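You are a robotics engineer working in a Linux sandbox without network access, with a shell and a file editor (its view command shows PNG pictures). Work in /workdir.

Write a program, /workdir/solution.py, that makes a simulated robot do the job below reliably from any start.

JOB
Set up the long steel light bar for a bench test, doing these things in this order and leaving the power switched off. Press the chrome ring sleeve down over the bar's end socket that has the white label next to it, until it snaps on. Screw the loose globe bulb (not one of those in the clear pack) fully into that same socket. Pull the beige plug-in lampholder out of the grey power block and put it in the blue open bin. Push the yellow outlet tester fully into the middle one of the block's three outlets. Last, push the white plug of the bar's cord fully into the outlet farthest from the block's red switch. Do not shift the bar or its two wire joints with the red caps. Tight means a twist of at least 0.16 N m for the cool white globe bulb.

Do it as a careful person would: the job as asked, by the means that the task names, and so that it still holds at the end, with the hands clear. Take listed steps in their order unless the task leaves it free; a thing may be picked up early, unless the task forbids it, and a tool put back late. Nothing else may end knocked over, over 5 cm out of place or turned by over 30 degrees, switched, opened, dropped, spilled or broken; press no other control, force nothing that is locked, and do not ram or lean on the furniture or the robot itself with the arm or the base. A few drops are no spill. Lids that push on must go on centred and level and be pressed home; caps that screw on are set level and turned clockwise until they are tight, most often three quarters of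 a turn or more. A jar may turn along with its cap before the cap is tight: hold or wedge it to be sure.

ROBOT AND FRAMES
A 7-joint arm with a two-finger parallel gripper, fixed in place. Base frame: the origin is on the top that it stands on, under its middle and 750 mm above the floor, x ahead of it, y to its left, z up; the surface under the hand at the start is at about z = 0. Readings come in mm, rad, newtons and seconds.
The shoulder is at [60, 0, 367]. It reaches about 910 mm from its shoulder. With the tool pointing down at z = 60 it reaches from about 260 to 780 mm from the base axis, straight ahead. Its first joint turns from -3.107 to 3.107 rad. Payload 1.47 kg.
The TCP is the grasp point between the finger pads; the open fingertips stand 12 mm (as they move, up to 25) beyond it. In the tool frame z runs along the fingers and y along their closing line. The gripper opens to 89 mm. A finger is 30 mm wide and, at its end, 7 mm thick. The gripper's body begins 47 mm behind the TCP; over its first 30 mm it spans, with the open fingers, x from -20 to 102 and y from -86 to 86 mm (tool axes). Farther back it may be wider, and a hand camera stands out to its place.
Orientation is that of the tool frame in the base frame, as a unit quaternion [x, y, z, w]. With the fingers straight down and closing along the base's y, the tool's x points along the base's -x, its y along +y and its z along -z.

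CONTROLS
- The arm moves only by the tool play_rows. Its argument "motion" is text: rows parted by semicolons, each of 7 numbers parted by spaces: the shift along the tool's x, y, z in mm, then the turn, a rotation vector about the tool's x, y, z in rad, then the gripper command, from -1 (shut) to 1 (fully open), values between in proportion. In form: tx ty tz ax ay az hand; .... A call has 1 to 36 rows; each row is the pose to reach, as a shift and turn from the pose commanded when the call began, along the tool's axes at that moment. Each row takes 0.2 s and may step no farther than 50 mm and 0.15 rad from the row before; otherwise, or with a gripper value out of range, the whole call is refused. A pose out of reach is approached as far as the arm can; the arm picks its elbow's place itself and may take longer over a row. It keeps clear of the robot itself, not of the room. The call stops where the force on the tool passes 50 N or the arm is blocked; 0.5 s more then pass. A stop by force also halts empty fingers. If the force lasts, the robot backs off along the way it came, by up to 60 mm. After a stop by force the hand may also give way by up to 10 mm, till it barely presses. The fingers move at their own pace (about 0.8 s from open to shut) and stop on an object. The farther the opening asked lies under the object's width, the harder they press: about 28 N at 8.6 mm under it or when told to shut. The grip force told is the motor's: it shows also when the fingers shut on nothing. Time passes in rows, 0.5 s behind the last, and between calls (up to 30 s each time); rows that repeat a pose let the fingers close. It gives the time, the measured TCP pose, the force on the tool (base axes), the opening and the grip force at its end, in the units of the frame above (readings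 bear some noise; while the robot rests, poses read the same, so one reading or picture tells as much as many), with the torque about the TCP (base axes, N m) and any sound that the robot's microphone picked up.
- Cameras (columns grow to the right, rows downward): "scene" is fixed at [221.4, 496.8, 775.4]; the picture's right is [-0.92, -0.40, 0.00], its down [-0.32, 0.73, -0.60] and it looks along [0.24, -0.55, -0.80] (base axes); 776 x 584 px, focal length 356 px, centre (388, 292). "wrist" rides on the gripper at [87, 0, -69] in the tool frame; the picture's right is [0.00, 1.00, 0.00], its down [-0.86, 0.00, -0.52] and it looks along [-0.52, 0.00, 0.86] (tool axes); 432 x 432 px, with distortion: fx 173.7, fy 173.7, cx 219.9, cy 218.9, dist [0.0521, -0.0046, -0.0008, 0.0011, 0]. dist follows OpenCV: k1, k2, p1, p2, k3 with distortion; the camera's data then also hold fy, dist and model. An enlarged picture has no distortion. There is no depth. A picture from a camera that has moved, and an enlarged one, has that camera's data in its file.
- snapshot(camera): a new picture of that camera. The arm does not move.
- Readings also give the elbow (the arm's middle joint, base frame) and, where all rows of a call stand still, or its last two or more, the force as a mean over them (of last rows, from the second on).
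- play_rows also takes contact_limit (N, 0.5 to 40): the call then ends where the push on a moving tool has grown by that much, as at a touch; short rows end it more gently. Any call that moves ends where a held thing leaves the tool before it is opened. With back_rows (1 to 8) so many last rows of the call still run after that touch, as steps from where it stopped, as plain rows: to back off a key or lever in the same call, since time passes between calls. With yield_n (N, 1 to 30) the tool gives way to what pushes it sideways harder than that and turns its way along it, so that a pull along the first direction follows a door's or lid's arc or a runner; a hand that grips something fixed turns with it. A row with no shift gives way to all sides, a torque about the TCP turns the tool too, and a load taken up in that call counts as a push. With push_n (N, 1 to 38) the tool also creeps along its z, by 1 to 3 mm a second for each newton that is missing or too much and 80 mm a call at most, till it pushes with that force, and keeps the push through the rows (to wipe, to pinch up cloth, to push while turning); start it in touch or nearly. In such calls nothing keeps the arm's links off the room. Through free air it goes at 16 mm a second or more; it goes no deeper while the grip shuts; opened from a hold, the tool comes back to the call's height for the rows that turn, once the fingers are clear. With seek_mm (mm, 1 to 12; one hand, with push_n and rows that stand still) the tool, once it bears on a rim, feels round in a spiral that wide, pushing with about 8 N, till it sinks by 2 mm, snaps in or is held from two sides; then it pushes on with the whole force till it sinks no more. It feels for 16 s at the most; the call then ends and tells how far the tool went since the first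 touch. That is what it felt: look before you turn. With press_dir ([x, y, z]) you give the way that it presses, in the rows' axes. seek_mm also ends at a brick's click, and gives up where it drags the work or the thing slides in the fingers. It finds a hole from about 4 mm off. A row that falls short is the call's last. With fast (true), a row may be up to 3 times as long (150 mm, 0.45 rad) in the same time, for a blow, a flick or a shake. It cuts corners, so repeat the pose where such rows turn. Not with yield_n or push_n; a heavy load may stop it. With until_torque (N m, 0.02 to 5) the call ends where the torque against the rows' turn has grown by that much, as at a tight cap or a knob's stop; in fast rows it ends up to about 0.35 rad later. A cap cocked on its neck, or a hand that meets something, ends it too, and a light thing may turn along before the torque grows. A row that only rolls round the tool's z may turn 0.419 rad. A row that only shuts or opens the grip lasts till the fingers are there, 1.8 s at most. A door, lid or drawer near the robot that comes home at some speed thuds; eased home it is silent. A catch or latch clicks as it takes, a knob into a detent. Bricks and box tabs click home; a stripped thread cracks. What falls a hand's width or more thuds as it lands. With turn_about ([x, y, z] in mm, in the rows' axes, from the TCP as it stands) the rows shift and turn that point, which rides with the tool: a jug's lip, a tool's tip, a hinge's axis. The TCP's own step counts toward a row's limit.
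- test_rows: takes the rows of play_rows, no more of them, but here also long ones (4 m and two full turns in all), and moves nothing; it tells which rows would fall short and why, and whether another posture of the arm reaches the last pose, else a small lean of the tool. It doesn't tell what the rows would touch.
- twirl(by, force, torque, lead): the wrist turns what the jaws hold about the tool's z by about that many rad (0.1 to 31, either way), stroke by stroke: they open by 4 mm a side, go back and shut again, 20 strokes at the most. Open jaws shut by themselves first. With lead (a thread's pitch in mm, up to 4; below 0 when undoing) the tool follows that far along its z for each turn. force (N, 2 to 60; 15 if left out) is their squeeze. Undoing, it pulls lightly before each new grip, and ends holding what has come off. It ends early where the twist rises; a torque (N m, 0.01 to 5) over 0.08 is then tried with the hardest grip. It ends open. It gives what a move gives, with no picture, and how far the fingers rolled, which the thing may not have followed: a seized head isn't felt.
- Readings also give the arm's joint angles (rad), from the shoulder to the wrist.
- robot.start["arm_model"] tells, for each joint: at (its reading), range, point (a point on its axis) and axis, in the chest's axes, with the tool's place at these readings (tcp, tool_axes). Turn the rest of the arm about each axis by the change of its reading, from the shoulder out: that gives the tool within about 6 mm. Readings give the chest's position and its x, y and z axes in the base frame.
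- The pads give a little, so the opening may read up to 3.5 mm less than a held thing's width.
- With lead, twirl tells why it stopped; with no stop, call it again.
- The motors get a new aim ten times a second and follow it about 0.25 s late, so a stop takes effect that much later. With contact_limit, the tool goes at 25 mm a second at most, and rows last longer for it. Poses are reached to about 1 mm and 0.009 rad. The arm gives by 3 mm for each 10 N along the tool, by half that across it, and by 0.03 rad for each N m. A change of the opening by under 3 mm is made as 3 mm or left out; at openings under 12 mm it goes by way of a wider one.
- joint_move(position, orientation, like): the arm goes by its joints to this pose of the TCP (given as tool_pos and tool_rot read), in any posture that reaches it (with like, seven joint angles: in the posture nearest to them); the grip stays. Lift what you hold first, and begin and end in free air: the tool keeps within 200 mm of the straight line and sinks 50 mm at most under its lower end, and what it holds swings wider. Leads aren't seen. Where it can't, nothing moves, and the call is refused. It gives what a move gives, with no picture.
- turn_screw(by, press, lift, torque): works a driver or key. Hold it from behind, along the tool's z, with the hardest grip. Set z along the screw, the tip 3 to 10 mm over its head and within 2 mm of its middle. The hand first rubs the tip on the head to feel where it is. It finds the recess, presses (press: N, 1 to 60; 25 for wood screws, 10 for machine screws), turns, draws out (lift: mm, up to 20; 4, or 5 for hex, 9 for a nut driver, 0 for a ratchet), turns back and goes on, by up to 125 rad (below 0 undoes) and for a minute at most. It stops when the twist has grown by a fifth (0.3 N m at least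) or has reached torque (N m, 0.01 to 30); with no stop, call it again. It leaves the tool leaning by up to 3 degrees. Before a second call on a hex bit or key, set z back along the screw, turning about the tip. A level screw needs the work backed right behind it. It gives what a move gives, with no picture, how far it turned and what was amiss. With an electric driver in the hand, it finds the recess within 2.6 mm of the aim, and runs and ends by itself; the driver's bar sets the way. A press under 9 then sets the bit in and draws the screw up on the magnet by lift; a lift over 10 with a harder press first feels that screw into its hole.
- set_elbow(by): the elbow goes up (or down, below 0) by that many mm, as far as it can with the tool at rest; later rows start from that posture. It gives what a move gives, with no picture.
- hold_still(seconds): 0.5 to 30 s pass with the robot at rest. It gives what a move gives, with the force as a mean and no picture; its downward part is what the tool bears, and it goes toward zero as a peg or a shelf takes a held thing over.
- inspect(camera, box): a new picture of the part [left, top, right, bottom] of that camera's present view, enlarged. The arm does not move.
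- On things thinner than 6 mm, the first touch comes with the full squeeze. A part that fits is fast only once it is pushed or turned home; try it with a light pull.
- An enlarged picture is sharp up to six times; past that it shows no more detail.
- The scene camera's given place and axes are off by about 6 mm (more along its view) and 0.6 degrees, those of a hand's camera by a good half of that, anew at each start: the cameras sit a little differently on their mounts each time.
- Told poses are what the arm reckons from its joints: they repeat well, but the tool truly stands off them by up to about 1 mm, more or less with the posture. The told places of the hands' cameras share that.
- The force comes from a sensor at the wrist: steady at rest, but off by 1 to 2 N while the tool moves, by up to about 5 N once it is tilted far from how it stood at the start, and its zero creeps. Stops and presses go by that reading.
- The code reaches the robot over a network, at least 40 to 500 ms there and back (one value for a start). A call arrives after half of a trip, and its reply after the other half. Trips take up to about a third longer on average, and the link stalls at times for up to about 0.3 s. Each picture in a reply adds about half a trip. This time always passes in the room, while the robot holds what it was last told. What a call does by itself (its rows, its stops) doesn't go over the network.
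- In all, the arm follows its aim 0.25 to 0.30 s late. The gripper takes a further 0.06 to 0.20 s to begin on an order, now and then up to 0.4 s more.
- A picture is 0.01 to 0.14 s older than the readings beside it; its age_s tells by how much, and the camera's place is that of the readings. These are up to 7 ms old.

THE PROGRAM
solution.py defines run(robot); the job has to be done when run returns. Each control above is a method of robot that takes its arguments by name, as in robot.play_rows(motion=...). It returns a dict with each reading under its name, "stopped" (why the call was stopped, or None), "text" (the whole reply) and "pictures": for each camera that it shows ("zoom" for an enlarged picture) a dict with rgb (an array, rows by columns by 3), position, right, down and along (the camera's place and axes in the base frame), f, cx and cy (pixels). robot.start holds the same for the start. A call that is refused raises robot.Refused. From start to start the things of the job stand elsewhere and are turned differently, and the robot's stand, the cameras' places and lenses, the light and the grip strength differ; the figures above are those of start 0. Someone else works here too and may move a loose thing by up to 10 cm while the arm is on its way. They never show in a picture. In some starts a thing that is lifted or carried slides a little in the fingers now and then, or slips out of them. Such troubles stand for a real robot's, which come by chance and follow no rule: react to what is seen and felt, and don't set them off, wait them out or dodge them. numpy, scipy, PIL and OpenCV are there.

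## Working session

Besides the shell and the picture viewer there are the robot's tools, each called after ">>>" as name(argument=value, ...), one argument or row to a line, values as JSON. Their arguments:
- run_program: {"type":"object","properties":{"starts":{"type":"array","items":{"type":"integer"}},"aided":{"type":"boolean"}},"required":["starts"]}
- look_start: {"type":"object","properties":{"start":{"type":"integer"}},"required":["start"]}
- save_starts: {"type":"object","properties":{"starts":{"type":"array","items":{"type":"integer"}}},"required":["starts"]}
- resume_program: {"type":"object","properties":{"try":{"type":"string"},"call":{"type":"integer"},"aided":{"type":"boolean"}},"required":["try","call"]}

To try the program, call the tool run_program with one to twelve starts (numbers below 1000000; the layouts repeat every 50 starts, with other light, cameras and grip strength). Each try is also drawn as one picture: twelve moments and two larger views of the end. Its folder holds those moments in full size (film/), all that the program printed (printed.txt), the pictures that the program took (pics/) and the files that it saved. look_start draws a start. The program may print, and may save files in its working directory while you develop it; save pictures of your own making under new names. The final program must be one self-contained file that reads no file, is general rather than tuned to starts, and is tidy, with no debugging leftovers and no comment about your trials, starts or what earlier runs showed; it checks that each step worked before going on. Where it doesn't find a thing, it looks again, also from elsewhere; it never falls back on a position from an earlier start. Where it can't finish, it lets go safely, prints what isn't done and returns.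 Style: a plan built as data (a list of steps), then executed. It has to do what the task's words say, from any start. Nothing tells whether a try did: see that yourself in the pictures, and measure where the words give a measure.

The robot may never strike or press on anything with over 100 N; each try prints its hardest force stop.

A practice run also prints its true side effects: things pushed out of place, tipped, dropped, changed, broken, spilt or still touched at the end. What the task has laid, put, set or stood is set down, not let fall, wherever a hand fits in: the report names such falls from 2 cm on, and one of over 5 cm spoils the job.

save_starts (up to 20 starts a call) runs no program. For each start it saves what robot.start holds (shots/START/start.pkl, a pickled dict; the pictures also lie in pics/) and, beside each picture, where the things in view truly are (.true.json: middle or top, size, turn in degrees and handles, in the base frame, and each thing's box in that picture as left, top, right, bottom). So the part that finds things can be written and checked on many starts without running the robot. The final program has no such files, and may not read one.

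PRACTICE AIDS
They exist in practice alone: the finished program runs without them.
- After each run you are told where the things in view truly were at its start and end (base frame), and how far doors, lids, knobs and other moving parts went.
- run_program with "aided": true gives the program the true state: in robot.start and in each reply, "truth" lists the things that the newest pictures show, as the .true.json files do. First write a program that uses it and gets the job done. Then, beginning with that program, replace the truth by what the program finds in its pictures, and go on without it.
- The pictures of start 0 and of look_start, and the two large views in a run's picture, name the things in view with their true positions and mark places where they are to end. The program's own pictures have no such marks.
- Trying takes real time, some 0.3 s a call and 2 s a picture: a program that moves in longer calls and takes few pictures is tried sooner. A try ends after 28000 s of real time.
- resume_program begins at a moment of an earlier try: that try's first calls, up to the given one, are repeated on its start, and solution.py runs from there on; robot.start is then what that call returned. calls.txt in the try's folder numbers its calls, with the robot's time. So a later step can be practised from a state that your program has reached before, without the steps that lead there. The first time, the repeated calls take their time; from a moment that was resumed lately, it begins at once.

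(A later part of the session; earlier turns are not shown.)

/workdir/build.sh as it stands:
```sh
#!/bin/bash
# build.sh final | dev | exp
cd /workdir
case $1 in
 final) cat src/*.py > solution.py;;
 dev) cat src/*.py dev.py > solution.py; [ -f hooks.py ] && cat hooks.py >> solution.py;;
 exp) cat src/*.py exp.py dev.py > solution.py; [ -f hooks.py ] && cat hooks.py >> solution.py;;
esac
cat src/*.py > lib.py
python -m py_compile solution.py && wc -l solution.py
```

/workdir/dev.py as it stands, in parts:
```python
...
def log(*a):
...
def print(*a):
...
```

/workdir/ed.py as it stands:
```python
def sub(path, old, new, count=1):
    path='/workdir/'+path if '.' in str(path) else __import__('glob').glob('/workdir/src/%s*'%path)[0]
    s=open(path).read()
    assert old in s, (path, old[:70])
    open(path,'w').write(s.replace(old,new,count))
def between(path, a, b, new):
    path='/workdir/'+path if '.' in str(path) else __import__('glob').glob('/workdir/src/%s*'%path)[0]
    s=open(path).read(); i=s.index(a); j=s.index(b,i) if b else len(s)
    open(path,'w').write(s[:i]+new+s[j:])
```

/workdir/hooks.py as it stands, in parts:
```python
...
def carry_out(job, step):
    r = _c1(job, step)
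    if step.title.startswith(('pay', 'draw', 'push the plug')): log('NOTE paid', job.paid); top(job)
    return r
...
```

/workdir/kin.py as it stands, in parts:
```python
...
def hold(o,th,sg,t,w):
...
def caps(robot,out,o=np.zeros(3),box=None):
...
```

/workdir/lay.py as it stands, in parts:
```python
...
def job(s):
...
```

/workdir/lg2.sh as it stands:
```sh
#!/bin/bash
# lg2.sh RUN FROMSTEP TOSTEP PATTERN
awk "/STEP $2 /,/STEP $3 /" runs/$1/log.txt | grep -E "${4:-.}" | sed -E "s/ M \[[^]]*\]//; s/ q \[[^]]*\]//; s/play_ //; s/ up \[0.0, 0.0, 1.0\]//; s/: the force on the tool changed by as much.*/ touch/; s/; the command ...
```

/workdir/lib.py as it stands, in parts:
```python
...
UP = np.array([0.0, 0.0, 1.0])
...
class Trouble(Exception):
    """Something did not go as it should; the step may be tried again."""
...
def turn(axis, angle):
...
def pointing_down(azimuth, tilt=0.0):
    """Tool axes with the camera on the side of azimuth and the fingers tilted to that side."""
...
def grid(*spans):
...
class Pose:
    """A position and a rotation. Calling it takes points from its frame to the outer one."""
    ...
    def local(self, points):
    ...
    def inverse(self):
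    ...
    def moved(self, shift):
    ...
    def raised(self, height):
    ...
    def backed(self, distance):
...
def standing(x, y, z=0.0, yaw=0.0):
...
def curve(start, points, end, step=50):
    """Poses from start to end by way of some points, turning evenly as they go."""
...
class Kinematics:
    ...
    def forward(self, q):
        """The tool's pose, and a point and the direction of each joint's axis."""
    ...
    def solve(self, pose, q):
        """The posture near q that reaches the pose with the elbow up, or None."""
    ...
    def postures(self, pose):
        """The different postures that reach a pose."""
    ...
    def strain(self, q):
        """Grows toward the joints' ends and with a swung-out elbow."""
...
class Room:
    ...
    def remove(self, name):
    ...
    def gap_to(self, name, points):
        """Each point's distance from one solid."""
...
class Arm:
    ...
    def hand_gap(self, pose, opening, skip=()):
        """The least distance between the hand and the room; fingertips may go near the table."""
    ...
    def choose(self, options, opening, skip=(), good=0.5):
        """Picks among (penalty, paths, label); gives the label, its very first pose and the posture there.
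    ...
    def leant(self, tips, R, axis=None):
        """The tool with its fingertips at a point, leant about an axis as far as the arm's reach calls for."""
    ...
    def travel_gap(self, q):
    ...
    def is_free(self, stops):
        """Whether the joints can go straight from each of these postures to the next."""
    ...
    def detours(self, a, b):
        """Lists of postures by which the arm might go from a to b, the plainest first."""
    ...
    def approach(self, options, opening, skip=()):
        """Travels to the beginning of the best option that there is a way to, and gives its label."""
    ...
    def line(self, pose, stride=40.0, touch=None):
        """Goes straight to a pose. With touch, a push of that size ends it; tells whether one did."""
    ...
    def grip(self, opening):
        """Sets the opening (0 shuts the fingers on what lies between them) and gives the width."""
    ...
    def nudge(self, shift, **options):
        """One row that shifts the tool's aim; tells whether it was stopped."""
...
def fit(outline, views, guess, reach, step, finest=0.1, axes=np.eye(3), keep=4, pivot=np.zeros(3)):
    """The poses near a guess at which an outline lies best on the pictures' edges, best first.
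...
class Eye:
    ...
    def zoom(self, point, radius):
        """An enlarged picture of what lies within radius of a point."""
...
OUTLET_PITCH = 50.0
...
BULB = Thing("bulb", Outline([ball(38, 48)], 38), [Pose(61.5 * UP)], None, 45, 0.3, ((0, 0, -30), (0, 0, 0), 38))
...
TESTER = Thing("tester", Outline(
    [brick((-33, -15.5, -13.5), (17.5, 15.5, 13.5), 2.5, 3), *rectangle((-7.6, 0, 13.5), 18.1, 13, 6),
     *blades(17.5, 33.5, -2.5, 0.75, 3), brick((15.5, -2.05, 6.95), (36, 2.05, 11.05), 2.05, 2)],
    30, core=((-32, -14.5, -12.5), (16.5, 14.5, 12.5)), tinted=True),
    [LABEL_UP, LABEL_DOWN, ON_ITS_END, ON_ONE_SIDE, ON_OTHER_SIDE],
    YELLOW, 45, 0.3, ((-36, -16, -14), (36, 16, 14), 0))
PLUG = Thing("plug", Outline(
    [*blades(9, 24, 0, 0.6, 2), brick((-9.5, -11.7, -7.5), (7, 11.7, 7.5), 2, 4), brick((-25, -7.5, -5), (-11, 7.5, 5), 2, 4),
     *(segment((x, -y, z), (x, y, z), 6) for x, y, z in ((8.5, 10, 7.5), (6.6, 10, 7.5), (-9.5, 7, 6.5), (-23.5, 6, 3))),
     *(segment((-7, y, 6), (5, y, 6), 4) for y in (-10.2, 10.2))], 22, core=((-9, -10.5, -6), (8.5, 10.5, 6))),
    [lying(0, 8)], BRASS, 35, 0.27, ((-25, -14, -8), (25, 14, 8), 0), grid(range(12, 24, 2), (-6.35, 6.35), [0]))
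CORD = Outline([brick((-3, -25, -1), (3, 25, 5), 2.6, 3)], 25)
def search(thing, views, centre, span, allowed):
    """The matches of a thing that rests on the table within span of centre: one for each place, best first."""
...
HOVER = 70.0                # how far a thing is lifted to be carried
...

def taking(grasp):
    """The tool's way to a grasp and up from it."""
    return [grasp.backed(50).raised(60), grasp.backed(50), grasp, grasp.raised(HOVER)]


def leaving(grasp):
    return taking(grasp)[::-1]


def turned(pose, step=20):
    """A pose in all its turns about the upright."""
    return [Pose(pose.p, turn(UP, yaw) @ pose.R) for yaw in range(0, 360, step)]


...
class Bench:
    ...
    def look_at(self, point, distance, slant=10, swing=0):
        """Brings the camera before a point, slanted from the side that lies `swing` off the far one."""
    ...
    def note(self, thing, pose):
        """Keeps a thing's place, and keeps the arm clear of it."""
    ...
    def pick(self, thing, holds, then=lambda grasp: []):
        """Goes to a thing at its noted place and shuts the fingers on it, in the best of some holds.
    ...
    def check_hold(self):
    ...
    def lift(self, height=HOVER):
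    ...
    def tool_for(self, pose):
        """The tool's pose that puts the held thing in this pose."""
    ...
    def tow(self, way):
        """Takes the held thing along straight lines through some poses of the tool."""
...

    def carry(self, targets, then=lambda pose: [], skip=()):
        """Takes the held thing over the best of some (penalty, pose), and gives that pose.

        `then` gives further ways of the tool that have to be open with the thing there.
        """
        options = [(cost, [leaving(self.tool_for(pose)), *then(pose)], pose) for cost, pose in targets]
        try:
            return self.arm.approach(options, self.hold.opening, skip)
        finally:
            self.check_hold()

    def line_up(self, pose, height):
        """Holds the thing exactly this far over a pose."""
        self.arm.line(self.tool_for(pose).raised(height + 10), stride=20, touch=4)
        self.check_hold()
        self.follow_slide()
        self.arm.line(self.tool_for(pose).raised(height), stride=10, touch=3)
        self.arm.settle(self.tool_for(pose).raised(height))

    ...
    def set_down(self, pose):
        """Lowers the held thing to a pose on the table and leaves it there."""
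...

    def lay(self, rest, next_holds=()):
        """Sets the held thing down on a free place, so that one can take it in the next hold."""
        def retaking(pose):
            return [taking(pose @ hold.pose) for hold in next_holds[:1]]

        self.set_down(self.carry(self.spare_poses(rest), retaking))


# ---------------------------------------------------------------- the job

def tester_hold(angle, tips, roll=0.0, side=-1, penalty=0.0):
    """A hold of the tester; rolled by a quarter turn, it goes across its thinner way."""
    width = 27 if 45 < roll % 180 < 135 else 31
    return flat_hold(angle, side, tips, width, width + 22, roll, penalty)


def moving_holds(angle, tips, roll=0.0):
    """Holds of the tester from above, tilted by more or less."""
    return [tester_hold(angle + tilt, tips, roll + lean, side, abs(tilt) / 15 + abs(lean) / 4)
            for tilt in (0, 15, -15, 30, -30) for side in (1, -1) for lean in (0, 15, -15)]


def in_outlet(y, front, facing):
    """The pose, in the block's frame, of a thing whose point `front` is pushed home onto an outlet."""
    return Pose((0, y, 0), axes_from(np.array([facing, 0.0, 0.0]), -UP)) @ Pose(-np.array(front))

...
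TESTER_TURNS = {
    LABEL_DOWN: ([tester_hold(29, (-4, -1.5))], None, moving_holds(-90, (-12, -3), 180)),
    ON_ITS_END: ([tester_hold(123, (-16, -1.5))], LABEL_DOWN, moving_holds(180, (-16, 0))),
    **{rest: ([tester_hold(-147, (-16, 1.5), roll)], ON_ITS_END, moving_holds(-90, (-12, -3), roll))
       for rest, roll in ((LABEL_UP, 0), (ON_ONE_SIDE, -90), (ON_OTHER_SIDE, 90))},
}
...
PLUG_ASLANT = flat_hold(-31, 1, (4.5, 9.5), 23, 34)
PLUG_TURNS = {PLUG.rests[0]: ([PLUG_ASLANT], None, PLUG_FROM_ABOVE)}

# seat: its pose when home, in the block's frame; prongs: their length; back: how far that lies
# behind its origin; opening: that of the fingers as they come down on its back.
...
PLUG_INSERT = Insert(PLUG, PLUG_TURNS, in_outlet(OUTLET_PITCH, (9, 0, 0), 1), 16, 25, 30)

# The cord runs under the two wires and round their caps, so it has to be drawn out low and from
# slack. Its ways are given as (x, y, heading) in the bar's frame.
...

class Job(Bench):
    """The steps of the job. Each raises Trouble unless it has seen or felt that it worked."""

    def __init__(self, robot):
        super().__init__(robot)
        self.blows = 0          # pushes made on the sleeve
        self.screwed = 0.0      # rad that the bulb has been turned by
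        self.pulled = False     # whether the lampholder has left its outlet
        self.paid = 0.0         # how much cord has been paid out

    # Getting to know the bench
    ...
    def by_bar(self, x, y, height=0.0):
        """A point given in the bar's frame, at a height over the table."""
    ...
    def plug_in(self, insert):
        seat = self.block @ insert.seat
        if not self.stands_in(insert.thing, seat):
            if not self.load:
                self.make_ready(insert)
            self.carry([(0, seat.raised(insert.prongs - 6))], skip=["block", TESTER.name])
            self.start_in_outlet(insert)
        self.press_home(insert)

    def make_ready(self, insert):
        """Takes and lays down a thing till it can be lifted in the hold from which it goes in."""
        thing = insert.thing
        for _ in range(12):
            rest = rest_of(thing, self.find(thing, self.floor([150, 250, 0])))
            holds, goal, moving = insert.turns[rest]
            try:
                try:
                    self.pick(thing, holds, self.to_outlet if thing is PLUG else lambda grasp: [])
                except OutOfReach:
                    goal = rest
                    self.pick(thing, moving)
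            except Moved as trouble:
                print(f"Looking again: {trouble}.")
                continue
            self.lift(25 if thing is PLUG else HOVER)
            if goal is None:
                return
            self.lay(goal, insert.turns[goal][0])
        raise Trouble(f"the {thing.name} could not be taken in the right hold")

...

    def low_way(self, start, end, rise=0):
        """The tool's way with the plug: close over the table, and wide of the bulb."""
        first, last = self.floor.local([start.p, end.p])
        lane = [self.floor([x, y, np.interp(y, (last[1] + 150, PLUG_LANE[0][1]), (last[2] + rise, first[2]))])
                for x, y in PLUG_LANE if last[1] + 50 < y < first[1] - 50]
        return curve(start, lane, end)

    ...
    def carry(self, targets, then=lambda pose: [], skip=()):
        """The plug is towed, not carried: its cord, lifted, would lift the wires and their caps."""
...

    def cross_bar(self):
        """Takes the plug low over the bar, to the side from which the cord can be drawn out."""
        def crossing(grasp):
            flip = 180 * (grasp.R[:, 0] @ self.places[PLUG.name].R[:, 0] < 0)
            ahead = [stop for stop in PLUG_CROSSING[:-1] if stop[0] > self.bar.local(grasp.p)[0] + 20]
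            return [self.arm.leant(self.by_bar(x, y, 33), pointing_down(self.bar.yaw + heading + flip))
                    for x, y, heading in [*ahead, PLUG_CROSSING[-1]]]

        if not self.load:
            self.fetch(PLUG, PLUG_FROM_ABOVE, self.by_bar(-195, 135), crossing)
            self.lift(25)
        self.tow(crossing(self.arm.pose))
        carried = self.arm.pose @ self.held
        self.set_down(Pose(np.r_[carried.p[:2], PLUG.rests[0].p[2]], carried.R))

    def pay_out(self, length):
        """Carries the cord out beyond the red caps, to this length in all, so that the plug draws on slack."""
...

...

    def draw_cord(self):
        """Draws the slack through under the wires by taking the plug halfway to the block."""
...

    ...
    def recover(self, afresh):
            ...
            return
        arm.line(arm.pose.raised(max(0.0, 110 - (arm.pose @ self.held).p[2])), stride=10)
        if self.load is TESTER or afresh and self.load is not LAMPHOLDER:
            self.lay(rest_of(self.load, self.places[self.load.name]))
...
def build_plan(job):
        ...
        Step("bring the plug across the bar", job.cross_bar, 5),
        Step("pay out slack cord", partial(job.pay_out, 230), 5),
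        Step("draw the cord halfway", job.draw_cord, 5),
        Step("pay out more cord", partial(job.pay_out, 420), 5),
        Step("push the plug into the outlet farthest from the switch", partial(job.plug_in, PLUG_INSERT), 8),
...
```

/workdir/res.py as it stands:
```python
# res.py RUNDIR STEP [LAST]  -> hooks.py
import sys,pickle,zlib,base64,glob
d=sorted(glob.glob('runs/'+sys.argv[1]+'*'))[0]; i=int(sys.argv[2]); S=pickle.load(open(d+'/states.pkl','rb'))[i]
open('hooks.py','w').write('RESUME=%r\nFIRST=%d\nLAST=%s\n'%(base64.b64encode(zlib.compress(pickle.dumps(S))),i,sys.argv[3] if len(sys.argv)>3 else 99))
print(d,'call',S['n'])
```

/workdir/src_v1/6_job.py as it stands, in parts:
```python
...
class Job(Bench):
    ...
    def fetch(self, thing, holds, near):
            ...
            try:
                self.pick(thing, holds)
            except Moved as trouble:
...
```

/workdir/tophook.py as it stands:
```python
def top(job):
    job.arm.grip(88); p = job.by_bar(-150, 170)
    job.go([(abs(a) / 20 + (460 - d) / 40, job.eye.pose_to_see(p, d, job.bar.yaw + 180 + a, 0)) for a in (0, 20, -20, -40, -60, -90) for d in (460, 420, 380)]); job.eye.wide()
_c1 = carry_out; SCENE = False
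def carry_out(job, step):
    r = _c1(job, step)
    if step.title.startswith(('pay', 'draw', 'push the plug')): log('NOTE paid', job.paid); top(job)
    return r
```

View /workdir/v/s.png

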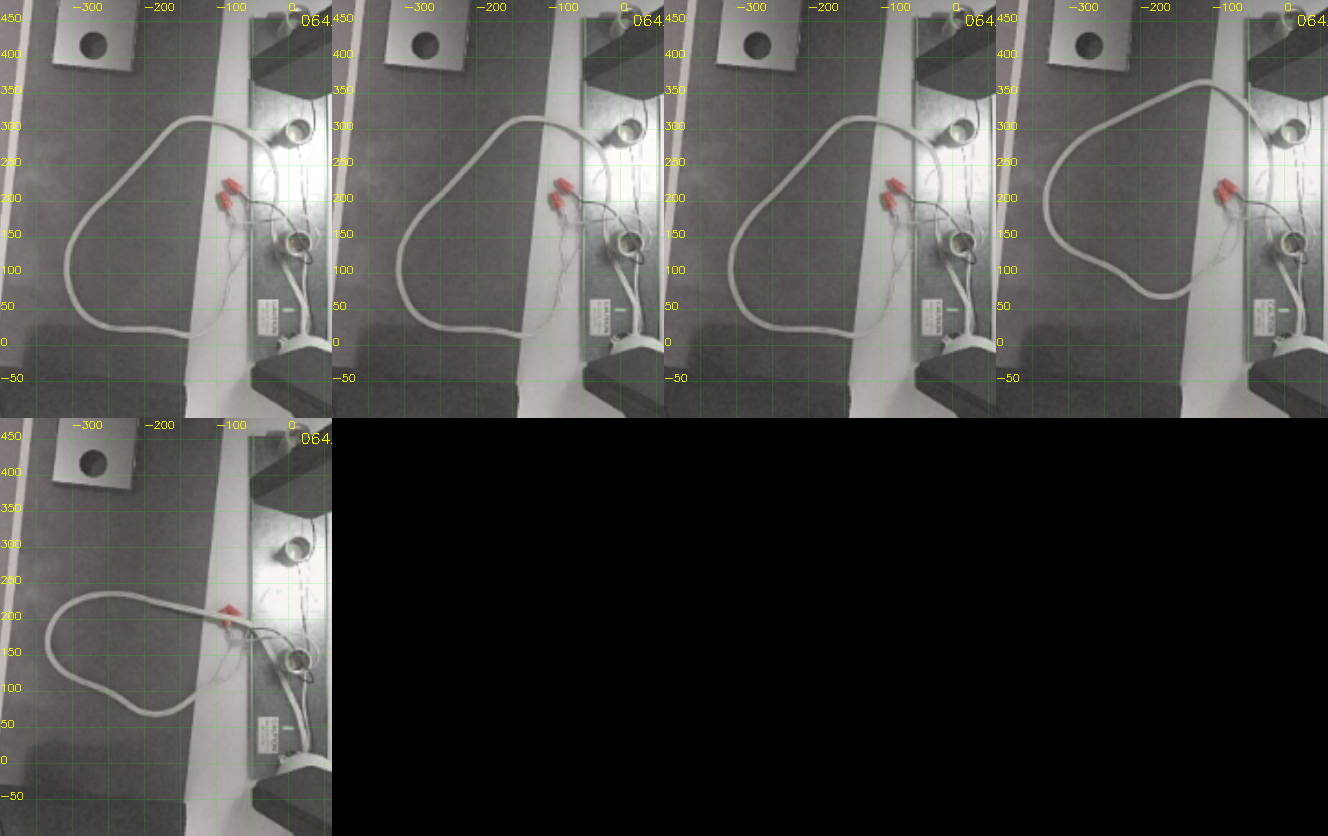

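```bash
cd /workdir && cat > t7.py <<'E'
from lay import *
import sys
np.set_printoptions(precision=1)
def trace(j,path,show=False):
    a=j.arm; out=[]
    for q in a.kin.postures(path[0]):
        qs=[q]
        for p in path:
            q=a.kin.solve(p,q)
            if q is None or np.abs(q-qs[-1]).max()>1.7: break
            qs.append(q)
        ok=len(qs)>len(path); qs=np.array(qs)
        out.append('%s q5 %.1f>%.1f q7 %.1f>%.1f st %.1f j %.1f'%('ok' if ok else 'X%d'%len(qs),qs[0,4],qs[-1,4],qs[0,6],qs[-1,6],max(a.kin.strain(q) for q in qs),np.abs(np.diff(qs,axis=0)).max()))
    return out
for s in 0,7,2,16:
    j=job(s); j.room.remove('lampholder'); j.note(BULB,Pose(j.bar.p+36*UP))
    for x,y in (230,340),:
        for h in 20,35,50,65,80,95,110:
            g=j.floor@standing(x,y,8,h)@PLUG_ASLANT.pose
            tool=(j.block@PLUG_INSERT.seat@PLUG_ASLANT.pose).raised(10)
            path=taking(g)+j.low_way(g.raised(25),tool.raised(25))+leaving(tool)[1:]
            print(s,x,y,h,'gap %.0f'%min(j.arm.hand_gap(p,34,['block']) for p in path),*trace(j,path),sep=' | ')
E
python t7.py
```

```text
0 | 230 | 340 | 20 | gap 13 | ok q5 -0.1>2.1 q7 -1.9>-2.7 st 6.3 j 0.4
0 | 230 | 340 | 35 | gap 13 | ok q5 -3.0>-1.4 q7 1.1>0.6 st 8.4 j 0.7 | X15 q5 -0.8>-3.0 q7 -0.4>2.5 st 5.7 j 1.1
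0 | 230 | 340 | 50 | gap 13 | X2 q5 1.9>1.9 q7 -3.0>-3.0 st 3.8 j 0.0 | X9 q5 -3.0>-3.0 q7 1.2>2.1 st 8.4 j 0.4 | X15 q5 -1.3>-3.0 q7 -0.3>2.5 st 5.7 j 0.9
0 | 230 | 340 | 65 | gap 13 | X3 q5 1.5>1.6 q7 -2.9>-3.0 st 4.1 j 0.2 | X9 q5 -3.0>-3.0 q7 1.1>2.0 st 8.5 j 0.3 | X15 q5 -1.7>-3.0 q7 0.0>2.5 st 5.7 j 0.7
0 | 230 | 340 | 80 | gap 13 | ok q5 1.2>-0.3 q7 -2.8>-0.3 st 3.0 j 0.5 | X9 q5 -3.0>-3.0 q7 1.1>1.9 st 8.7 j 0.2 | X15 q5 -2.0>-3.0 q7 0.2>2.5 st 5.7 j 0.5
0 | 230 | 340 | 95 | gap 13 | ok q5 0.9>-0.3 q7 -2.7>-0.3 st 2.0 j 0.4 | X15 q5 -2.2>-3.0 q7 0.4>2.5 st 5.7 j 0.4
0 | 230 | 340 | 110 | gap 1 | ok q5 0.7>-0.3 q7 -2.7>-0.3 st 1.5 j 0.4 | X15 q5 -2.4>-3.0 q7 0.6>2.5 st 5.7 j 0.3
7 | 230 | 340 | 20 | gap 24 | X15 q5 0.2>1.9 q7 -2.2>-2.8 st 6.8 j 0.4 | ok q5 -0.5>-3.0 q7 -0.5>2.3 st 5.7 j 1.2
7 | 230 | 340 | 35 | gap 24 | X2 q5 2.1>2.1 q7 -3.0>-3.0 st 4.7 j 0.0 | X9 q5 -3.0>-3.0 q7 1.1>2.1 st 8.6 j 0.5 | ok q5 -1.0>-3.0 q7 -0.4>2.3 st 5.7 j 1.1
7 | 230 | 340 | 50 | gap 24 | X2 q5 1.7>1.7 q7 -2.9>-2.9 st 3.3 j 0.0 | X9 q5 -3.0>-3.0 q7 1.1>2.0 st 8.6 j 0.3 | ok q5 -1.5>-3.0 q7 -0.2>2.3 st 5.7 j 0.8
7 | 230 | 340 | 65 | gap 24 | ok q5 1.3>-0.3 q7 -2.8>-0.4 st 4.1 j 0.5 | X9 q5 -3.0>-3.0 q7 1.1>1.9 st 8.8 j 0.2 | ok q5 -1.9>-3.0 q7 0.1>2.3 st 5.7 j 0.6
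7 | 230 | 340 | 80 | gap 24 | ok q5 1.1>-0.3 q7 -2.8>-0.4 st 2.6 j 0.4 | X9 q5 -3.0>-3.0 q7 1.0>1.8 st 9.1 j 0.2 | ok q5 -2.1>-3.0 q7 0.3>2.3 st 5.7 j 0.4
7 | 230 | 340 | 95 | gap 24 | ok q5 0.8>-0.3 q7 -2.7>-0.4 st 1.8 j 0.4 | ok q5 -2.3>-3.0 q7 0.4>2.3 st 5.7 j 0.4
7 | 230 | 340 | 110 | gap 1 | ok q5 0.7>-0.3 q7 -2.7>-0.4 st 1.5 j 0.4 | X2 q5 -2.5>-2.5 q7 0.6>0.6 st 4.2 j 0.0
2 | 230 | 340 | 20 | gap 6 | ok q5 -2.1>0.3 q7 2.7>0.3 st 2.7 j 0.8 | X15 q5 2.7>3.0 q7 -1.2>-2.5 st 5.7 j 0.5 | X15 q5 1.1>3.0 q7 -0.2>-2.5 st 5.7 j 0.7
2 | 230 | 340 | 35 | gap 6 | ok q5 -2.6>0.3 q7 2.8>0.3 st 4.0 j 1.0 | X15 q5 3.0>3.0 q7 -1.8>-2.5 st 5.8 j 0.4 | ok q5 0.5>0.3 q7 -0.0>0.3 st 0.2 j 0.4
2 | 230 | 340 | 50 | gap 6 | ok q5 0.0>0.3 q7 0.0>0.3 st 0.1 j 0.3
2 | 230 | 340 | 65 | gap 6 | X15 q5 2.6>3.0 q7 -2.8>-2.5 st 5.7 j 0.3 | ok q5 -0.5>0.3 q7 0.0>0.3 st 0.2 j 1.1
2 | 230 | 340 | 80 | gap 6 | ok q5 2.1>0.3 q7 -2.7>0.3 st 2.8 j 0.7 | X12 q5 -2.7>-2.5 q7 1.2>3.0 st 5.2 j 0.5 | ok q5 -1.1>0.3 q7 0.2>0.3 st 0.5 j 1.3
2 | 230 | 340 | 95 | gap 6 | ok q5 1.7>0.3 q7 -2.5>0.3 st 1.6 j 0.5 | X12 q5 -1.8>-2.5 q7 0.6>3.0 st 5.2 j 0.7
2 | 230 | 340 | 110 | gap 1 | ok q5 1.3>0.3 q7 -2.4>0.3 st 1.1 j 0.5
16 | 230 | 340 | 20 | gap -9
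16 | 230 | 340 | 35 | gap 24 | X6 q5 -0.9>-0.7 q7 -0.7>-0.5 st 1.4 j 0.3
16 | 230 | 340 | 50 | gap 24 | X9 q5 -3.0>-3.0 q7 1.0>2.0 st 8.1 j 0.4 | X15 q5 -1.3>-3.0 q7 -0.5>2.4 st 5.7 j 0.9
16 | 230 | 340 | 65 | gap 24 | X2 q5 1.5>1.5 q7 -2.9>-2.9 st 3.2 j 0.0 | X9 q5 -3.0>-3.0 q7 1.0>1.9 st 8.3 j 0.3 | X15 q5 -1.7>-3.0 q7 -0.2>2.4 st 5.7 j 0.7
16 | 230 | 340 | 80 | gap 24 | X3 q5 1.2>1.2 q7 -2.8>-3.0 st 3.4 j 0.2 | X9 q5 -3.0>-3.0 q7 1.0>1.8 st 8.5 j 0.2 | X15 q5 -2.0>-3.0 q7 0.1>2.4 st 5.7 j 0.5
16 | 230 | 340 | 95 | gap 24 | ok q5 0.9>-0.3 q7 -2.8>-0.4 st 2.8 j 0.4 | X15 q5 -2.2>-3.0 q7 0.3>2.4 st 5.7 j 0.4
16 | 230 | 340 | 110 | gap 1 | ok q5 0.7>-0.3 q7 -2.8>-0.4 st 2.1 j 0.4 | X15 q5 -2.4>-3.0 q7 0.4>2.4 st 5.7 j 0.4
```

```bash
cd /workdir && python - <<'E'
from ed import *
sub(6,'self.pick(thing, holds, self.to_outlet if thing is PLUG else lambda grasp: [])','self.pick(thing, holds)')
between(6,'# The cord runs under the two wires','class Job(Bench)','''# The cord runs round the red caps and under their wires, so it has to be drawn out low and from slack.
PLUG_CROSSING = [(-148, 113, 34), (-80, 91, 74), (10, 81, 84), (90, 80, 70), (165, 72, 58)]     # x, y, heading by the bar
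PLUG_PARKS = [(230, 340), (200, 315), (250, 375), (165, 290), (200, 400)]       # from the table under the block
PLUG_LIFT = 25.0
CORD_WIDTH = 4.9


''')
sub(6,"        self.paid = 0.0         # how much cord has been paid out\n","")
sub(6,'self.lift(25 if thing is PLUG else HOVER)','self.lift(PLUG_LIFT if thing is PLUG else HOVER)')
between(6,'    def low_way(self','    def cross_bar','''    def lay(self, rest, next_holds=()):
        """The plug is towed to its place: its cord, if lifted, would lift the wires and their caps."""
        if self.load is not PLUG:
            return super().lay(rest, next_holds)

        def retaking(pose):
            return [taking(pose @ standing(0, 0, yaw=spring) @ PLUG_ASLANT.pose) for spring in (0, -20)]

        def towing(pose):
            round_bulb = self.by_bar(160, -20, PLUG_LIFT) + self.tool_for(pose).p - pose.p * (1, 1, 0)
            beside_bar = self.bar.local(arm.pose.p)[1] > 0
            return curve(arm.pose, [round_bulb] * int(beside_bar), self.tool_for(pose).raised(PLUG_LIFT))

        arm = self.arm
        parks = [(i / 3 + abs(aside) / 40, self.floor @ standing(x, y, yaw=90 + aside) @ rest)
                 for i, (x, y) in enumerate(PLUG_PARKS) for aside in (0, 20, -20, 40, -40)]
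        try:
            pose = arm.choose([(cost, [[arm.pose, *towing(pose), *leaving(self.tool_for(pose))[1:]], *retaking(pose)], pose)
                               for cost, pose in parks], self.hold.opening)[0]
            self.tow(towing(pose))
        except OutOfReach:
            pose = self.carry(parks, retaking)
        self.set_down(pose)

''')
between(6,'    def pay_out(self','    def draw_cord','''    def pay_out(self, far):
        """Carries cord out beyond the red caps till its loop lies at y = far, so that the plug draws on slack."""
        for _ in range(5):
            lack = far - self.loop_end()
            if lack < 18:
                return
            middle = self.by_bar(-245, 115)
            self.look_at(middle, 280, slant=0)
            view, options = self.eye.zoom(middle, 140), []
            for y in range(40, 215, 25):
                guess = Pose(self.by_bar(-255, y), self.bar.R)
                strand = fit(CORD, [view], guess, (110, 0, 0, 0, 0, 50), 2, axes=self.bar.R)[0]
                if strand.score > 0.42 and self.room.gap_to("stand", strand.pose.p) > 25:
                    options += self.cord_ways(strand.pose, min(90 + 1.3 * lack, 230))
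            self.carry_cord(*self.arm.approach(options, 36))
        raise Trouble("the cord does not stay out")

    def loop_end(self):
        """How far along the bar the cord's loop reaches."""
        middle = self.by_bar(-145, 320)
        self.look_at(middle, 280, slant=0)
        guess = Pose(middle, self.bar.R @ turn(UP, 90))
        strand = fit(CORD, [self.eye.zoom(middle, 140)], guess, (0, 130, 0, 0, 0, 50), 2, axes=self.bar.R)[0]
        if strand.score < 0.35:
            raise Trouble("the cord's loop is not clearly seen")
        return self.bar.local(strand.pose.p)[1]

    def cord_ways(self, strand, wanted):
        """Options for taking the cord at a place and carrying it about the wanted distance along its loop."""
        arm, options, (x, y, _) = self.arm, [], self.bar.local(strand.p)
        for flip, end_y in grid((0, 180), (290, 270, 250, 230)):
            R = pointing_down(strand.yaw + 90 + flip)
            grasp = arm.leant(strand.p, R, R[:, 1])
            stops = [(min(x + 20, -190), (y + end_y) / 2, 88), (0.45 * x - 78, end_y, 72)]
            way = [arm.leant(self.by_bar(x, y, 32), pointing_down(self.bar.yaw + heading + flip)) for x, y, heading in stops]
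            way.append(way[-1].raised(-24))
            cost = (abs(np.hypot(stops[1][0] - x, end_y - y) - wanted) + 290 - end_y) / 30
            options.append((cost, [[grasp.raised(80), grasp, *way, way[-1].raised(100)]], (grasp, way)))
        return options

    def carry_cord(self, grasp, way):
        arm = self.arm
        arm.grip(36)
        arm.line(grasp.raised(15), stride=20)
        arm.line(grasp.raised(-6), stride=2, touch=3)
        arm.nudge(0.7 * UP)
        arm.grip(0)
        for pose in [arm.pose.raised(20), *way]:
            if abs(arm.width - CORD_WIDTH) > 2.5 or arm.line(pose, stride=15):
                break
        arm.grip(36)
        arm.line(arm.pose.raised(100), stride=25)

''')
sub(6,"self.lift(25)\n        self.tow(","self.lift(PLUG_LIFT)\n        self.tow(")
sub(6,"self.lift(25)\n        self.lay(PLUG.rests[0], [PLUG_ASLANT])","self.lift(PLUG_LIFT)\n        self.lay(PLUG.rests[0])")
sub(6,'partial(job.pay_out, 230), 5','partial(job.pay_out, 350), 3')
sub(6,'partial(job.pay_out, 420), 5','partial(job.pay_out, 360), 3')
sub(6,'''self.carry([(0, seat.raised(insert.prongs - 6))], skip=["block", TESTER.name])''','''self.carry([(0, seat.raised(insert.prongs - 6))], skip=["block", TESTER.name], hover=45)''')
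between(5,'    def carry(self, targets','    def line_up','''    def carry(self, targets, then=lambda pose: [], skip=(), hover=HOVER):
        """Takes the held thing over the best of some (penalty, pose), and gives that pose.

        `then` gives further ways of the tool that have to be open with the thing there.
        """
        options = [(cost, [leaving(self.tool_for(pose), hover), *then(pose)], pose) for cost, pose in targets]
        try:
            return self.arm.approach(options, self.hold.opening, skip)
        finally:
            self.check_hold()

''')
between(5,'def taking(grasp)','def turned','''def taking(grasp, hover=HOVER):
    """The tool's way to a grasp and up from it."""
    return [grasp.backed(50).raised(60), grasp.backed(50), grasp, grasp.raised(hover)]


def leaving(grasp, hover=HOVER):
    return taking(grasp, hover)[::-1]


''')
sub(6,'''        arm.line(arm.pose.raised(max(0.0, 110 - (arm.pose @ self.held).p[2])), stride=10)
''','''        carried = (arm.pose @ self.held).p
        low = self.load is PLUG and self.room.gap_to("block", carried) > 60
        arm.line(arm.pose.raised(max(0.0, (8 + PLUG_LIFT if low else 110) - carried[2])), stride=10)
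''')
sub('tophook.py',"log('NOTE paid', job.paid); ","")
E
python res.py 061 9 12; cat tophook.py >> hooks.py; ./build.sh dev
```

```text
runs/061_start6 call 361
1822 solution.py
```

>>> resume_program(
  try="061_start6",
  call=361,
  aided=true,
)

```text
start 6: the program ran to its end; ended at 738 s after 175 calls; force stops 0; side effects: none; picture: runs/065_start6/film.png
truly, at the start (base frame, mm): fourth lampholder middle [279.0, 253.0, 17.0], turned to 0.0 degrees (shut -2.0, open 2.0); plug-in lampholder middle [240.0, -245.0, 53.0], turned -90.0 degrees; parts bin top [471.0, -337.0, 4.0], turned 179.0 degrees; outlet tester middle [328.0, -41.0, 14.0], turned -107.0 degrees; middle bench outlet middle [240.0, -195.0, 31.0], turned -90.0 degrees; extension cord plug middle [71.0, 370.0, 8.0], turned -91.0 degrees; left bench outlet middle [240.0, -145.0, 31.0], turned -90.0 degrees; voltage pen button middle [338.0, -214.0, 20.0], slid to -0.0 (shut 0.0, open 2.0); battery cap middle [325.0, -127.0, 10.0], turned 99.0 degrees; parts dish middle [590.0, -155.0, 21.0], turned -90.0 degrees; voltage pen middle [335.0, -200.0, 9.0], turned 99.0 degrees; cool white globe bulb middle [440.0, 100.0, 50.0], turned -90.0 degrees; parts bin middle [471.0, -337.0, 38.0], turned 179.0 degrees; test button middle [250.0, -284.0, 42.0], slid to -0.0 (shut 0.0, open 3.0); power block switch middle [240.0, -342.0, 44.0], turned to -12.0 degrees (shut -12.0, open 12.0); cross screwdriver middle [345.0, -425.0, 15.0], turned -84.0 degrees
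truly, at the end (base frame, mm): plug-in lampholder middle [471.0, -340.0, 33.0], turned -32.0 degrees; parts bin top [471.0, -337.0, 4.0], turned 179.0 degrees; outlet tester middle [237.0, -195.0, 60.0], turned -90.0 degrees; middle bench outlet middle [240.0, -195.0, 31.0], turned -90.0 degrees; extension cord plug middle [239.0, -145.0, 49.0], turned -92.0 degrees; left bench outlet middle [240.0, -145.0, 31.0], turned -90.0 degrees; desk lamp shade middle [382.0, 606.0, 403.0], turned to -0.0 degrees (shut 0.0, open 30.0); desk lamp button middle [377.0, 629.0, 463.0], slid to -0.0 (shut 0.0, open 4.0); black lead middle [249.0, 407.0, 35.0]; white lead middle [243.0, 415.0, 30.0]; wire nut middle [163.0, 438.0, 8.0], turned -142.0 degrees; wire nut middle [171.0, 449.0, 7.0], turned -117.0 degrees; neutral cord tail middle [175.0, 382.0, 3.0]; live cord tail middle [190.0, 387.0, 3.0]; third lampholder middle [264.0, 398.0, 17.0], turned to 0.0 degrees (shut -2.0, open 2.0); cool white globe bulb middle [279.0, 254.0, 66.0], turned -83.0 degrees
truly, parts that move: fourth lampholder turns from -2 (shut) to 2 (open) degrees: 0 at the start, -0.1 to 0 on the way, -0.1 at the end; voltage pen button slides from 0 (shut) to 2 (open) mm: -0 at the start, -0 to -0 on the way, -0 at the end; test button slides from 0 (shut) to 3 (open) mm: -0 at the start, -0 to -0 on the way, -0 at the end; power block switch turns from -12 (shut) to 12 (open) degrees: -12 at the start, -12 to -12 on the way, -12 at the end; third lampholder turns from -2 (shut) to 2 (open) degrees: 0 at the start, 0 to 0 on the way, 0 at the end; second lampholder turns from -2 (shut) to 2 (open) degrees: 0 at the start, 0 to 0 on the way, 0 at the end; desk lamp shade turns from 0 (shut) to 30 (open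) degrees: -0 at the start, -0 to -0 on the way, -0 at the end; desk lamp button slides from 0 (shut) to 4 (open) mm: -0 at the start, -0 to -0 on the way, -0 at the end
The job is done.
```

```bash
cd /workdir && python bp.py 4 065; W=170 ./lg2.sh 065_start6 9 13 "STEP|CAPS [bw]|HELD|PRINT|NOTE|slow|let_go>grip|cord>grip|pick>grip|carry>app" | head -60; grep -A1 "loop_end>zoom" runs/065_start6/log.txt | grep -v "^--" | cut -c1-100
```

```text
STEP 9 pay out slack cord after call 361
#371 pay_out>carry_cord>grip t523 [104.1 299.9 105.4] F [-0.3 -0.3 0.2] w 36.0 
#375 pay_out>carry_cord>grip t529 [103.6 300.2 25.2] F [-0.4 -0.4 0.3] w 4.8 
#380 pay_out>carry_cord>grip t537 [ 95.1 524.1 32.9] F [-0.1 -0.2 0.2] w 35.7 
STEP 10 draw the cord halfway after call 390
#401 draw_cord>fetch>pick>grip t562 [397.6 345.4 137.6] F [-0.2 -0.3 0.4] w 30.3 
#407 draw_cord>fetch>pick>grip t568 [397. 345.2 27.6] F [-0.2 -0.1 0.3] w 23.1 
#416 draw_cord>lay>set_down>let_go>grip t580 [469.3 145.6 27.4] F [-0.1 -0.2 0.3] w 31.3 
STEP 11 pay out more cord after call 422
 CAPS black [0, 1] vanit [0, 1] white [1, 0]
#431 pay_out>carry_cord>grip t600 [ -8.9 288.5 105.5] F [ 0. -0.2 0.3] w 36.4 
#435 pay_out>carry_cord>grip t606 [ -8.7 288.9 25.3] F [-0.2 -0.1 0.1] w 4.8 
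#440 pay_out>carry_cord>grip t614 [ 42.4 520.1 32.2] F [ 0.1 -0.3 0.2] w 35.7 
#451 pay_out>carry_cord>grip t627 [-56.5 408.5 104.6] F [ 0.1 -0.3 0.3] w 35.7 
#455 pay_out>carry_cord>grip t633 [-56.7 409.5 25.2] F [ 0.5 -0.2 0.1] w 4.8 
#460 pay_out>carry_cord>grip t640 [ 28.3 517.7 33.1] F [ 0. -0.2 0.3] w 35.7 
STEP 12 push the plug into the outlet farthest from the switch after call 470
#480 plug_in>make_ready>pick>grip t666 [448.4 89.7 115.8] F [ 0.1 -0.2 0.6] w 34.3 
#486 plug_in>make_ready>pick>grip t672 [462. 130.9 30.6] F [-0.2 -0.1 1. ] w 23.1 
#488 joint plug_in>carry>approach>travel t675 [461.7 131. 116.2] F [-0.1 -0.1 0. ] w 23.1 
#489 joint plug_in>carry>approach>travel t676 [489.4 165.5 92. ] F [-0.1 -0.1 0.4] w 23.1 
#490 joint plug_in>carry>approach>travel t677 [467.3 174.5 87.6] F [ 0.3 -0.1 0.2] w 23.1 
#491 joint plug_in>carry>approach>travel t678 [394.4 159.8 98.3] F [ 0.1 -0.4 0. ] w 23.1 
#492 joint plug_in>carry>approach>travel t680 [284.7 125.9 127.4] F [ 0.4 -0.4 -0.4] w 23.1 
#493 joint plug_in>carry>approach>travel t681 [314.3 -18.6 153.3] F [ 0.2 -0.2 -0.4] w 23.1 
#494 joint plug_in>carry>approach>travel t682 [ 260.9 -145.4 180.9] F [ 0.2 0. -0.6] w 23.1 
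#495 joint plug_in>carry>approach>travel t683 [ 261.5 -145.7 120.6] F [ 0. -0.1 -0.3] w 23.1 
 HELD plug world error of new held [0. 0.2 0.2] tilt 2 
#507 plug_in>start_in_outlet>let_go>grip t705 [ 265. -145.6 68.3] F [ 0.2 -0.2 0.2] w 34.0 
PRINT The job is done.
#365 pic 0 pay_out>loop_end>zoom
   CAPS vanit [0, 1]
#385 pic 2 pay_out>loop_end>zoom
   CAPS vanit [0, 1]
#426 pic 9 pay_out>loop_end>zoom
   CAPS black [0, 1] vanit [0, 1] white [1, 0]
#445 pic 11 pay_out>loop_end>zoom
   CAPS vanit [0, 1]
#465 pic 13 pay_out>loop_end>zoom
   CAPS vanit [0, 1]
```

View /workdir/v/s.png

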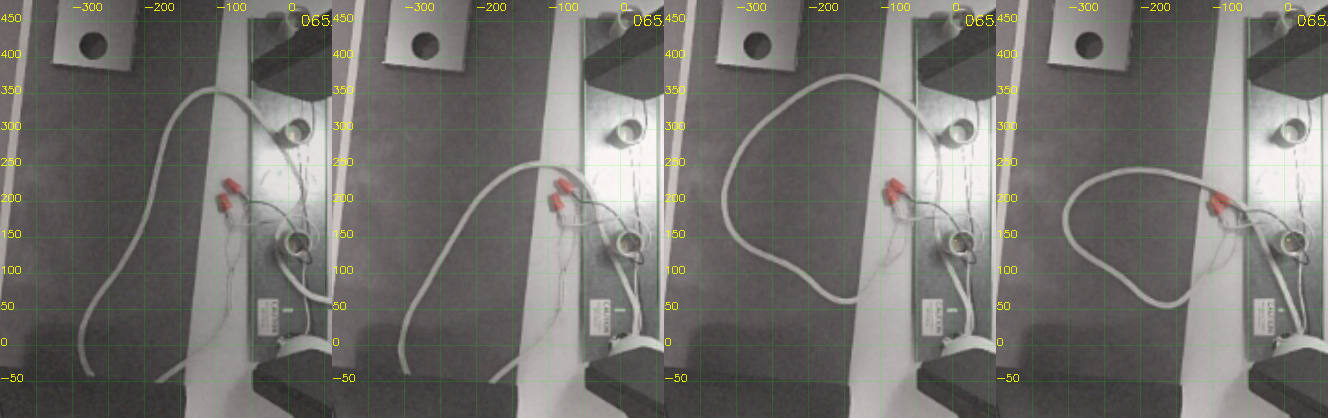

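```bash
cd /workdir && python - <<'E'
from ed import *
sub(5,'skip=(), hover=HOVER):\n        """Takes the held thing over','skip=(), lead=HOVER * UP):\n        """Takes the held thing over')
between(5,'        `then` gives further ways of the tool','        try:\n            return self.arm.approach(options, self.hold','''        It stops short of that pose by `lead`. `then` gives further ways of the tool that have
        to be open with the thing there.
        """
        options = [(cost, [[self.tool_for(pose).moved(lead), *leaving(self.tool_for(pose))[1:]], *then(pose)], pose)
                   for cost, pose in targets]
''')
between(5,'def taking(grasp','def turned','''def taking(grasp):
    """The tool's way to a grasp and up from it."""
    return [grasp.backed(50).raised(60), grasp.backed(50), grasp, grasp.raised(HOVER)]


def leaving(grasp):
    return taking(grasp)[::-1]


''')
sub(6,'skip=["block", TESTER.name], hover=45)','skip=["block", TESTER.name], lead=self.block.R @ insert.lead)')
between(6,"# seat: its pose when home","# The cord runs",'''# seat: its pose when home, in the block's frame; lead: from where it is brought there; prongs: their length;
# back: how far that lies behind its origin; opening: that of the fingers as they come down on its back.
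Insert = namedtuple("Insert", "thing turns seat lead prongs back opening")
TESTER_INSERT = Insert(TESTER, TESTER_TURNS, in_outlet(0, (17.5, 0, -2.5), -1), (0, 0, HOVER), 18.5, 36, 0)
PLUG_INSERT = Insert(PLUG, PLUG_TURNS, in_outlet(OUTLET_PITCH, (9, 0, 0), 1), (110, 190, 35), 16, 25, 30)

''')
E
./build.sh dev; grep -E "^#48[6-9]|^#49[0-5]" runs/065_start6/log.txt | sed -E 's/.*t[0-9]+ //; s/F .* q / /'
cat > t7.py <<'E'
from off import *
import re
j=job('065',12); a=j.arm; j.room.remove('plug')
a.q=np.array(eval(re.search(r'^#487 .* q (\[.*?\])',open('runs/065_start6/log.txt').read(),re.M).group(1))); a.width=23; a.pose=a.kin.forward(a.q)[0]
j.held=PLUG_ASLANT.pose.inverse()
tool=j.tool_for((j.block@PLUG_INSERT.seat).raised(10))
lab,pose,q=a.choose([(0,[[tool.moved(j.block.R@PLUG_INSERT.lead),*leaving(tool)[1:]]],0)],34,['block','tester'])
print(a.q,q)
for i,b in enumerate(a.detours(a.q,q)):
    st=[a.q,*b,q]; way=np.vstack([np.linspace(u,v,8)[1:] for u,v in zip(st,st[1:])])
    print(i,a.is_free(st),[int(a.travel_gap(w)) for w in way], [int(a.kin.forward(w)[0].p[2]) for w in way][::2])
    if i>6: break
E
python t7.py
```

```text
1824 solution.py
[462.  130.9  30.6]  [-0.36, 1.14, 0.04, 2.12, -1.5, -1.0, -0.14] 
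[461.9 131.2  55.7]  [-0.36, 1.05, 0.04, 2.18, -1.52, -1.0, -0.11] 
[461.7 131.  116.2]  [-0.36, 0.85, 0.03, 2.28, -1.57, -1.0, 0.01] 
[489.4 165.5  92. ]  [-0.2, 0.64, 0.12, 2.39, -1.26, -0.56, -0.01] 
[467.3 174.5  87.6]  [-0.05, 0.43, 0.23, 2.49, -0.98, -0.09, -0.01] 
[394.4 159.8  98.3]  [0.09, 0.22, 0.34, 2.6, -0.68, 0.35, -0.02] 
[284.7 125.9 127.4]  [0.19, -0.0, 0.5, 2.71, -0.36, 0.81, -0.04] 
[314.3 -18.6 153.3]  [-0.09, -0.04, 0.21, 2.65, -0.3, 0.97, -0.16] 
[ 260.9 -145.4  180.9]  [-0.36, -0.08, -0.08, 2.6, -0.25, 1.13, -0.27] 
[ 261.5 -145.7  120.6]  [-0.36, 0.11, -0.09, 2.62, -0.28, 0.92, -0.23] 
[-0.36  1.05  0.04  2.18 -1.52 -1.   -0.11] [0.11 0.33 0.   2.32 0.06 1.03 0.06]
0 False [-36, -58, -61, -48, -25, 6, 31] [20, 2, 38, 111]
1 False [-10, -22, -27, -28, -36, -45, -40, -27, -16, -8, -3, 15, 27, 31] [43, 31, 38, 58, 59, 72, 95]
2 False [14, 22, 29, 36, 43, 50, 57, 11, -24, -49, -38, -26, 10, 31, 31, 30, 30, 30, 30, 31, 31] [65, 79, 93, 108, 54, 68, 119, 153, 139, 125, 111]
3 False [-6, -18, -44, -54, -53, -46, -40, -34, -28, -16, 0, 18, 29, 31] [48, 54, 83, 118, 102, 97, 103]
4 False [24, 40, 56, 63, 63, 65, 67, -3, -49, -44, -32, -11, 2, 31, 29, 28, 27, 27, 28, 29, 31] [74, 106, 138, 168, 120, 136, 179, 204, 173, 141, 111]
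5 False [-4, -36, -65, -59, -46, -37, -40, -36, -29, -16, 0, 18, 29, 31] [51, 78, 133, 188, 152, 128, 114]
6 False [35, 57, 55, 55, 57, 61, 67, -26, -65, -55, -12, 7, -4, 31, 26, 22, 20, 20, 22, 26, 31] [85, 138, 190, 237, 208, 225, 251, 264, 212, 160, 111]
7 False [-6, -18, -29, -39, -48, -56, -62, -49, -46, -31, -62, -62, -10, 31] [44, 20, 1, -11, -82, -42, 52]
```

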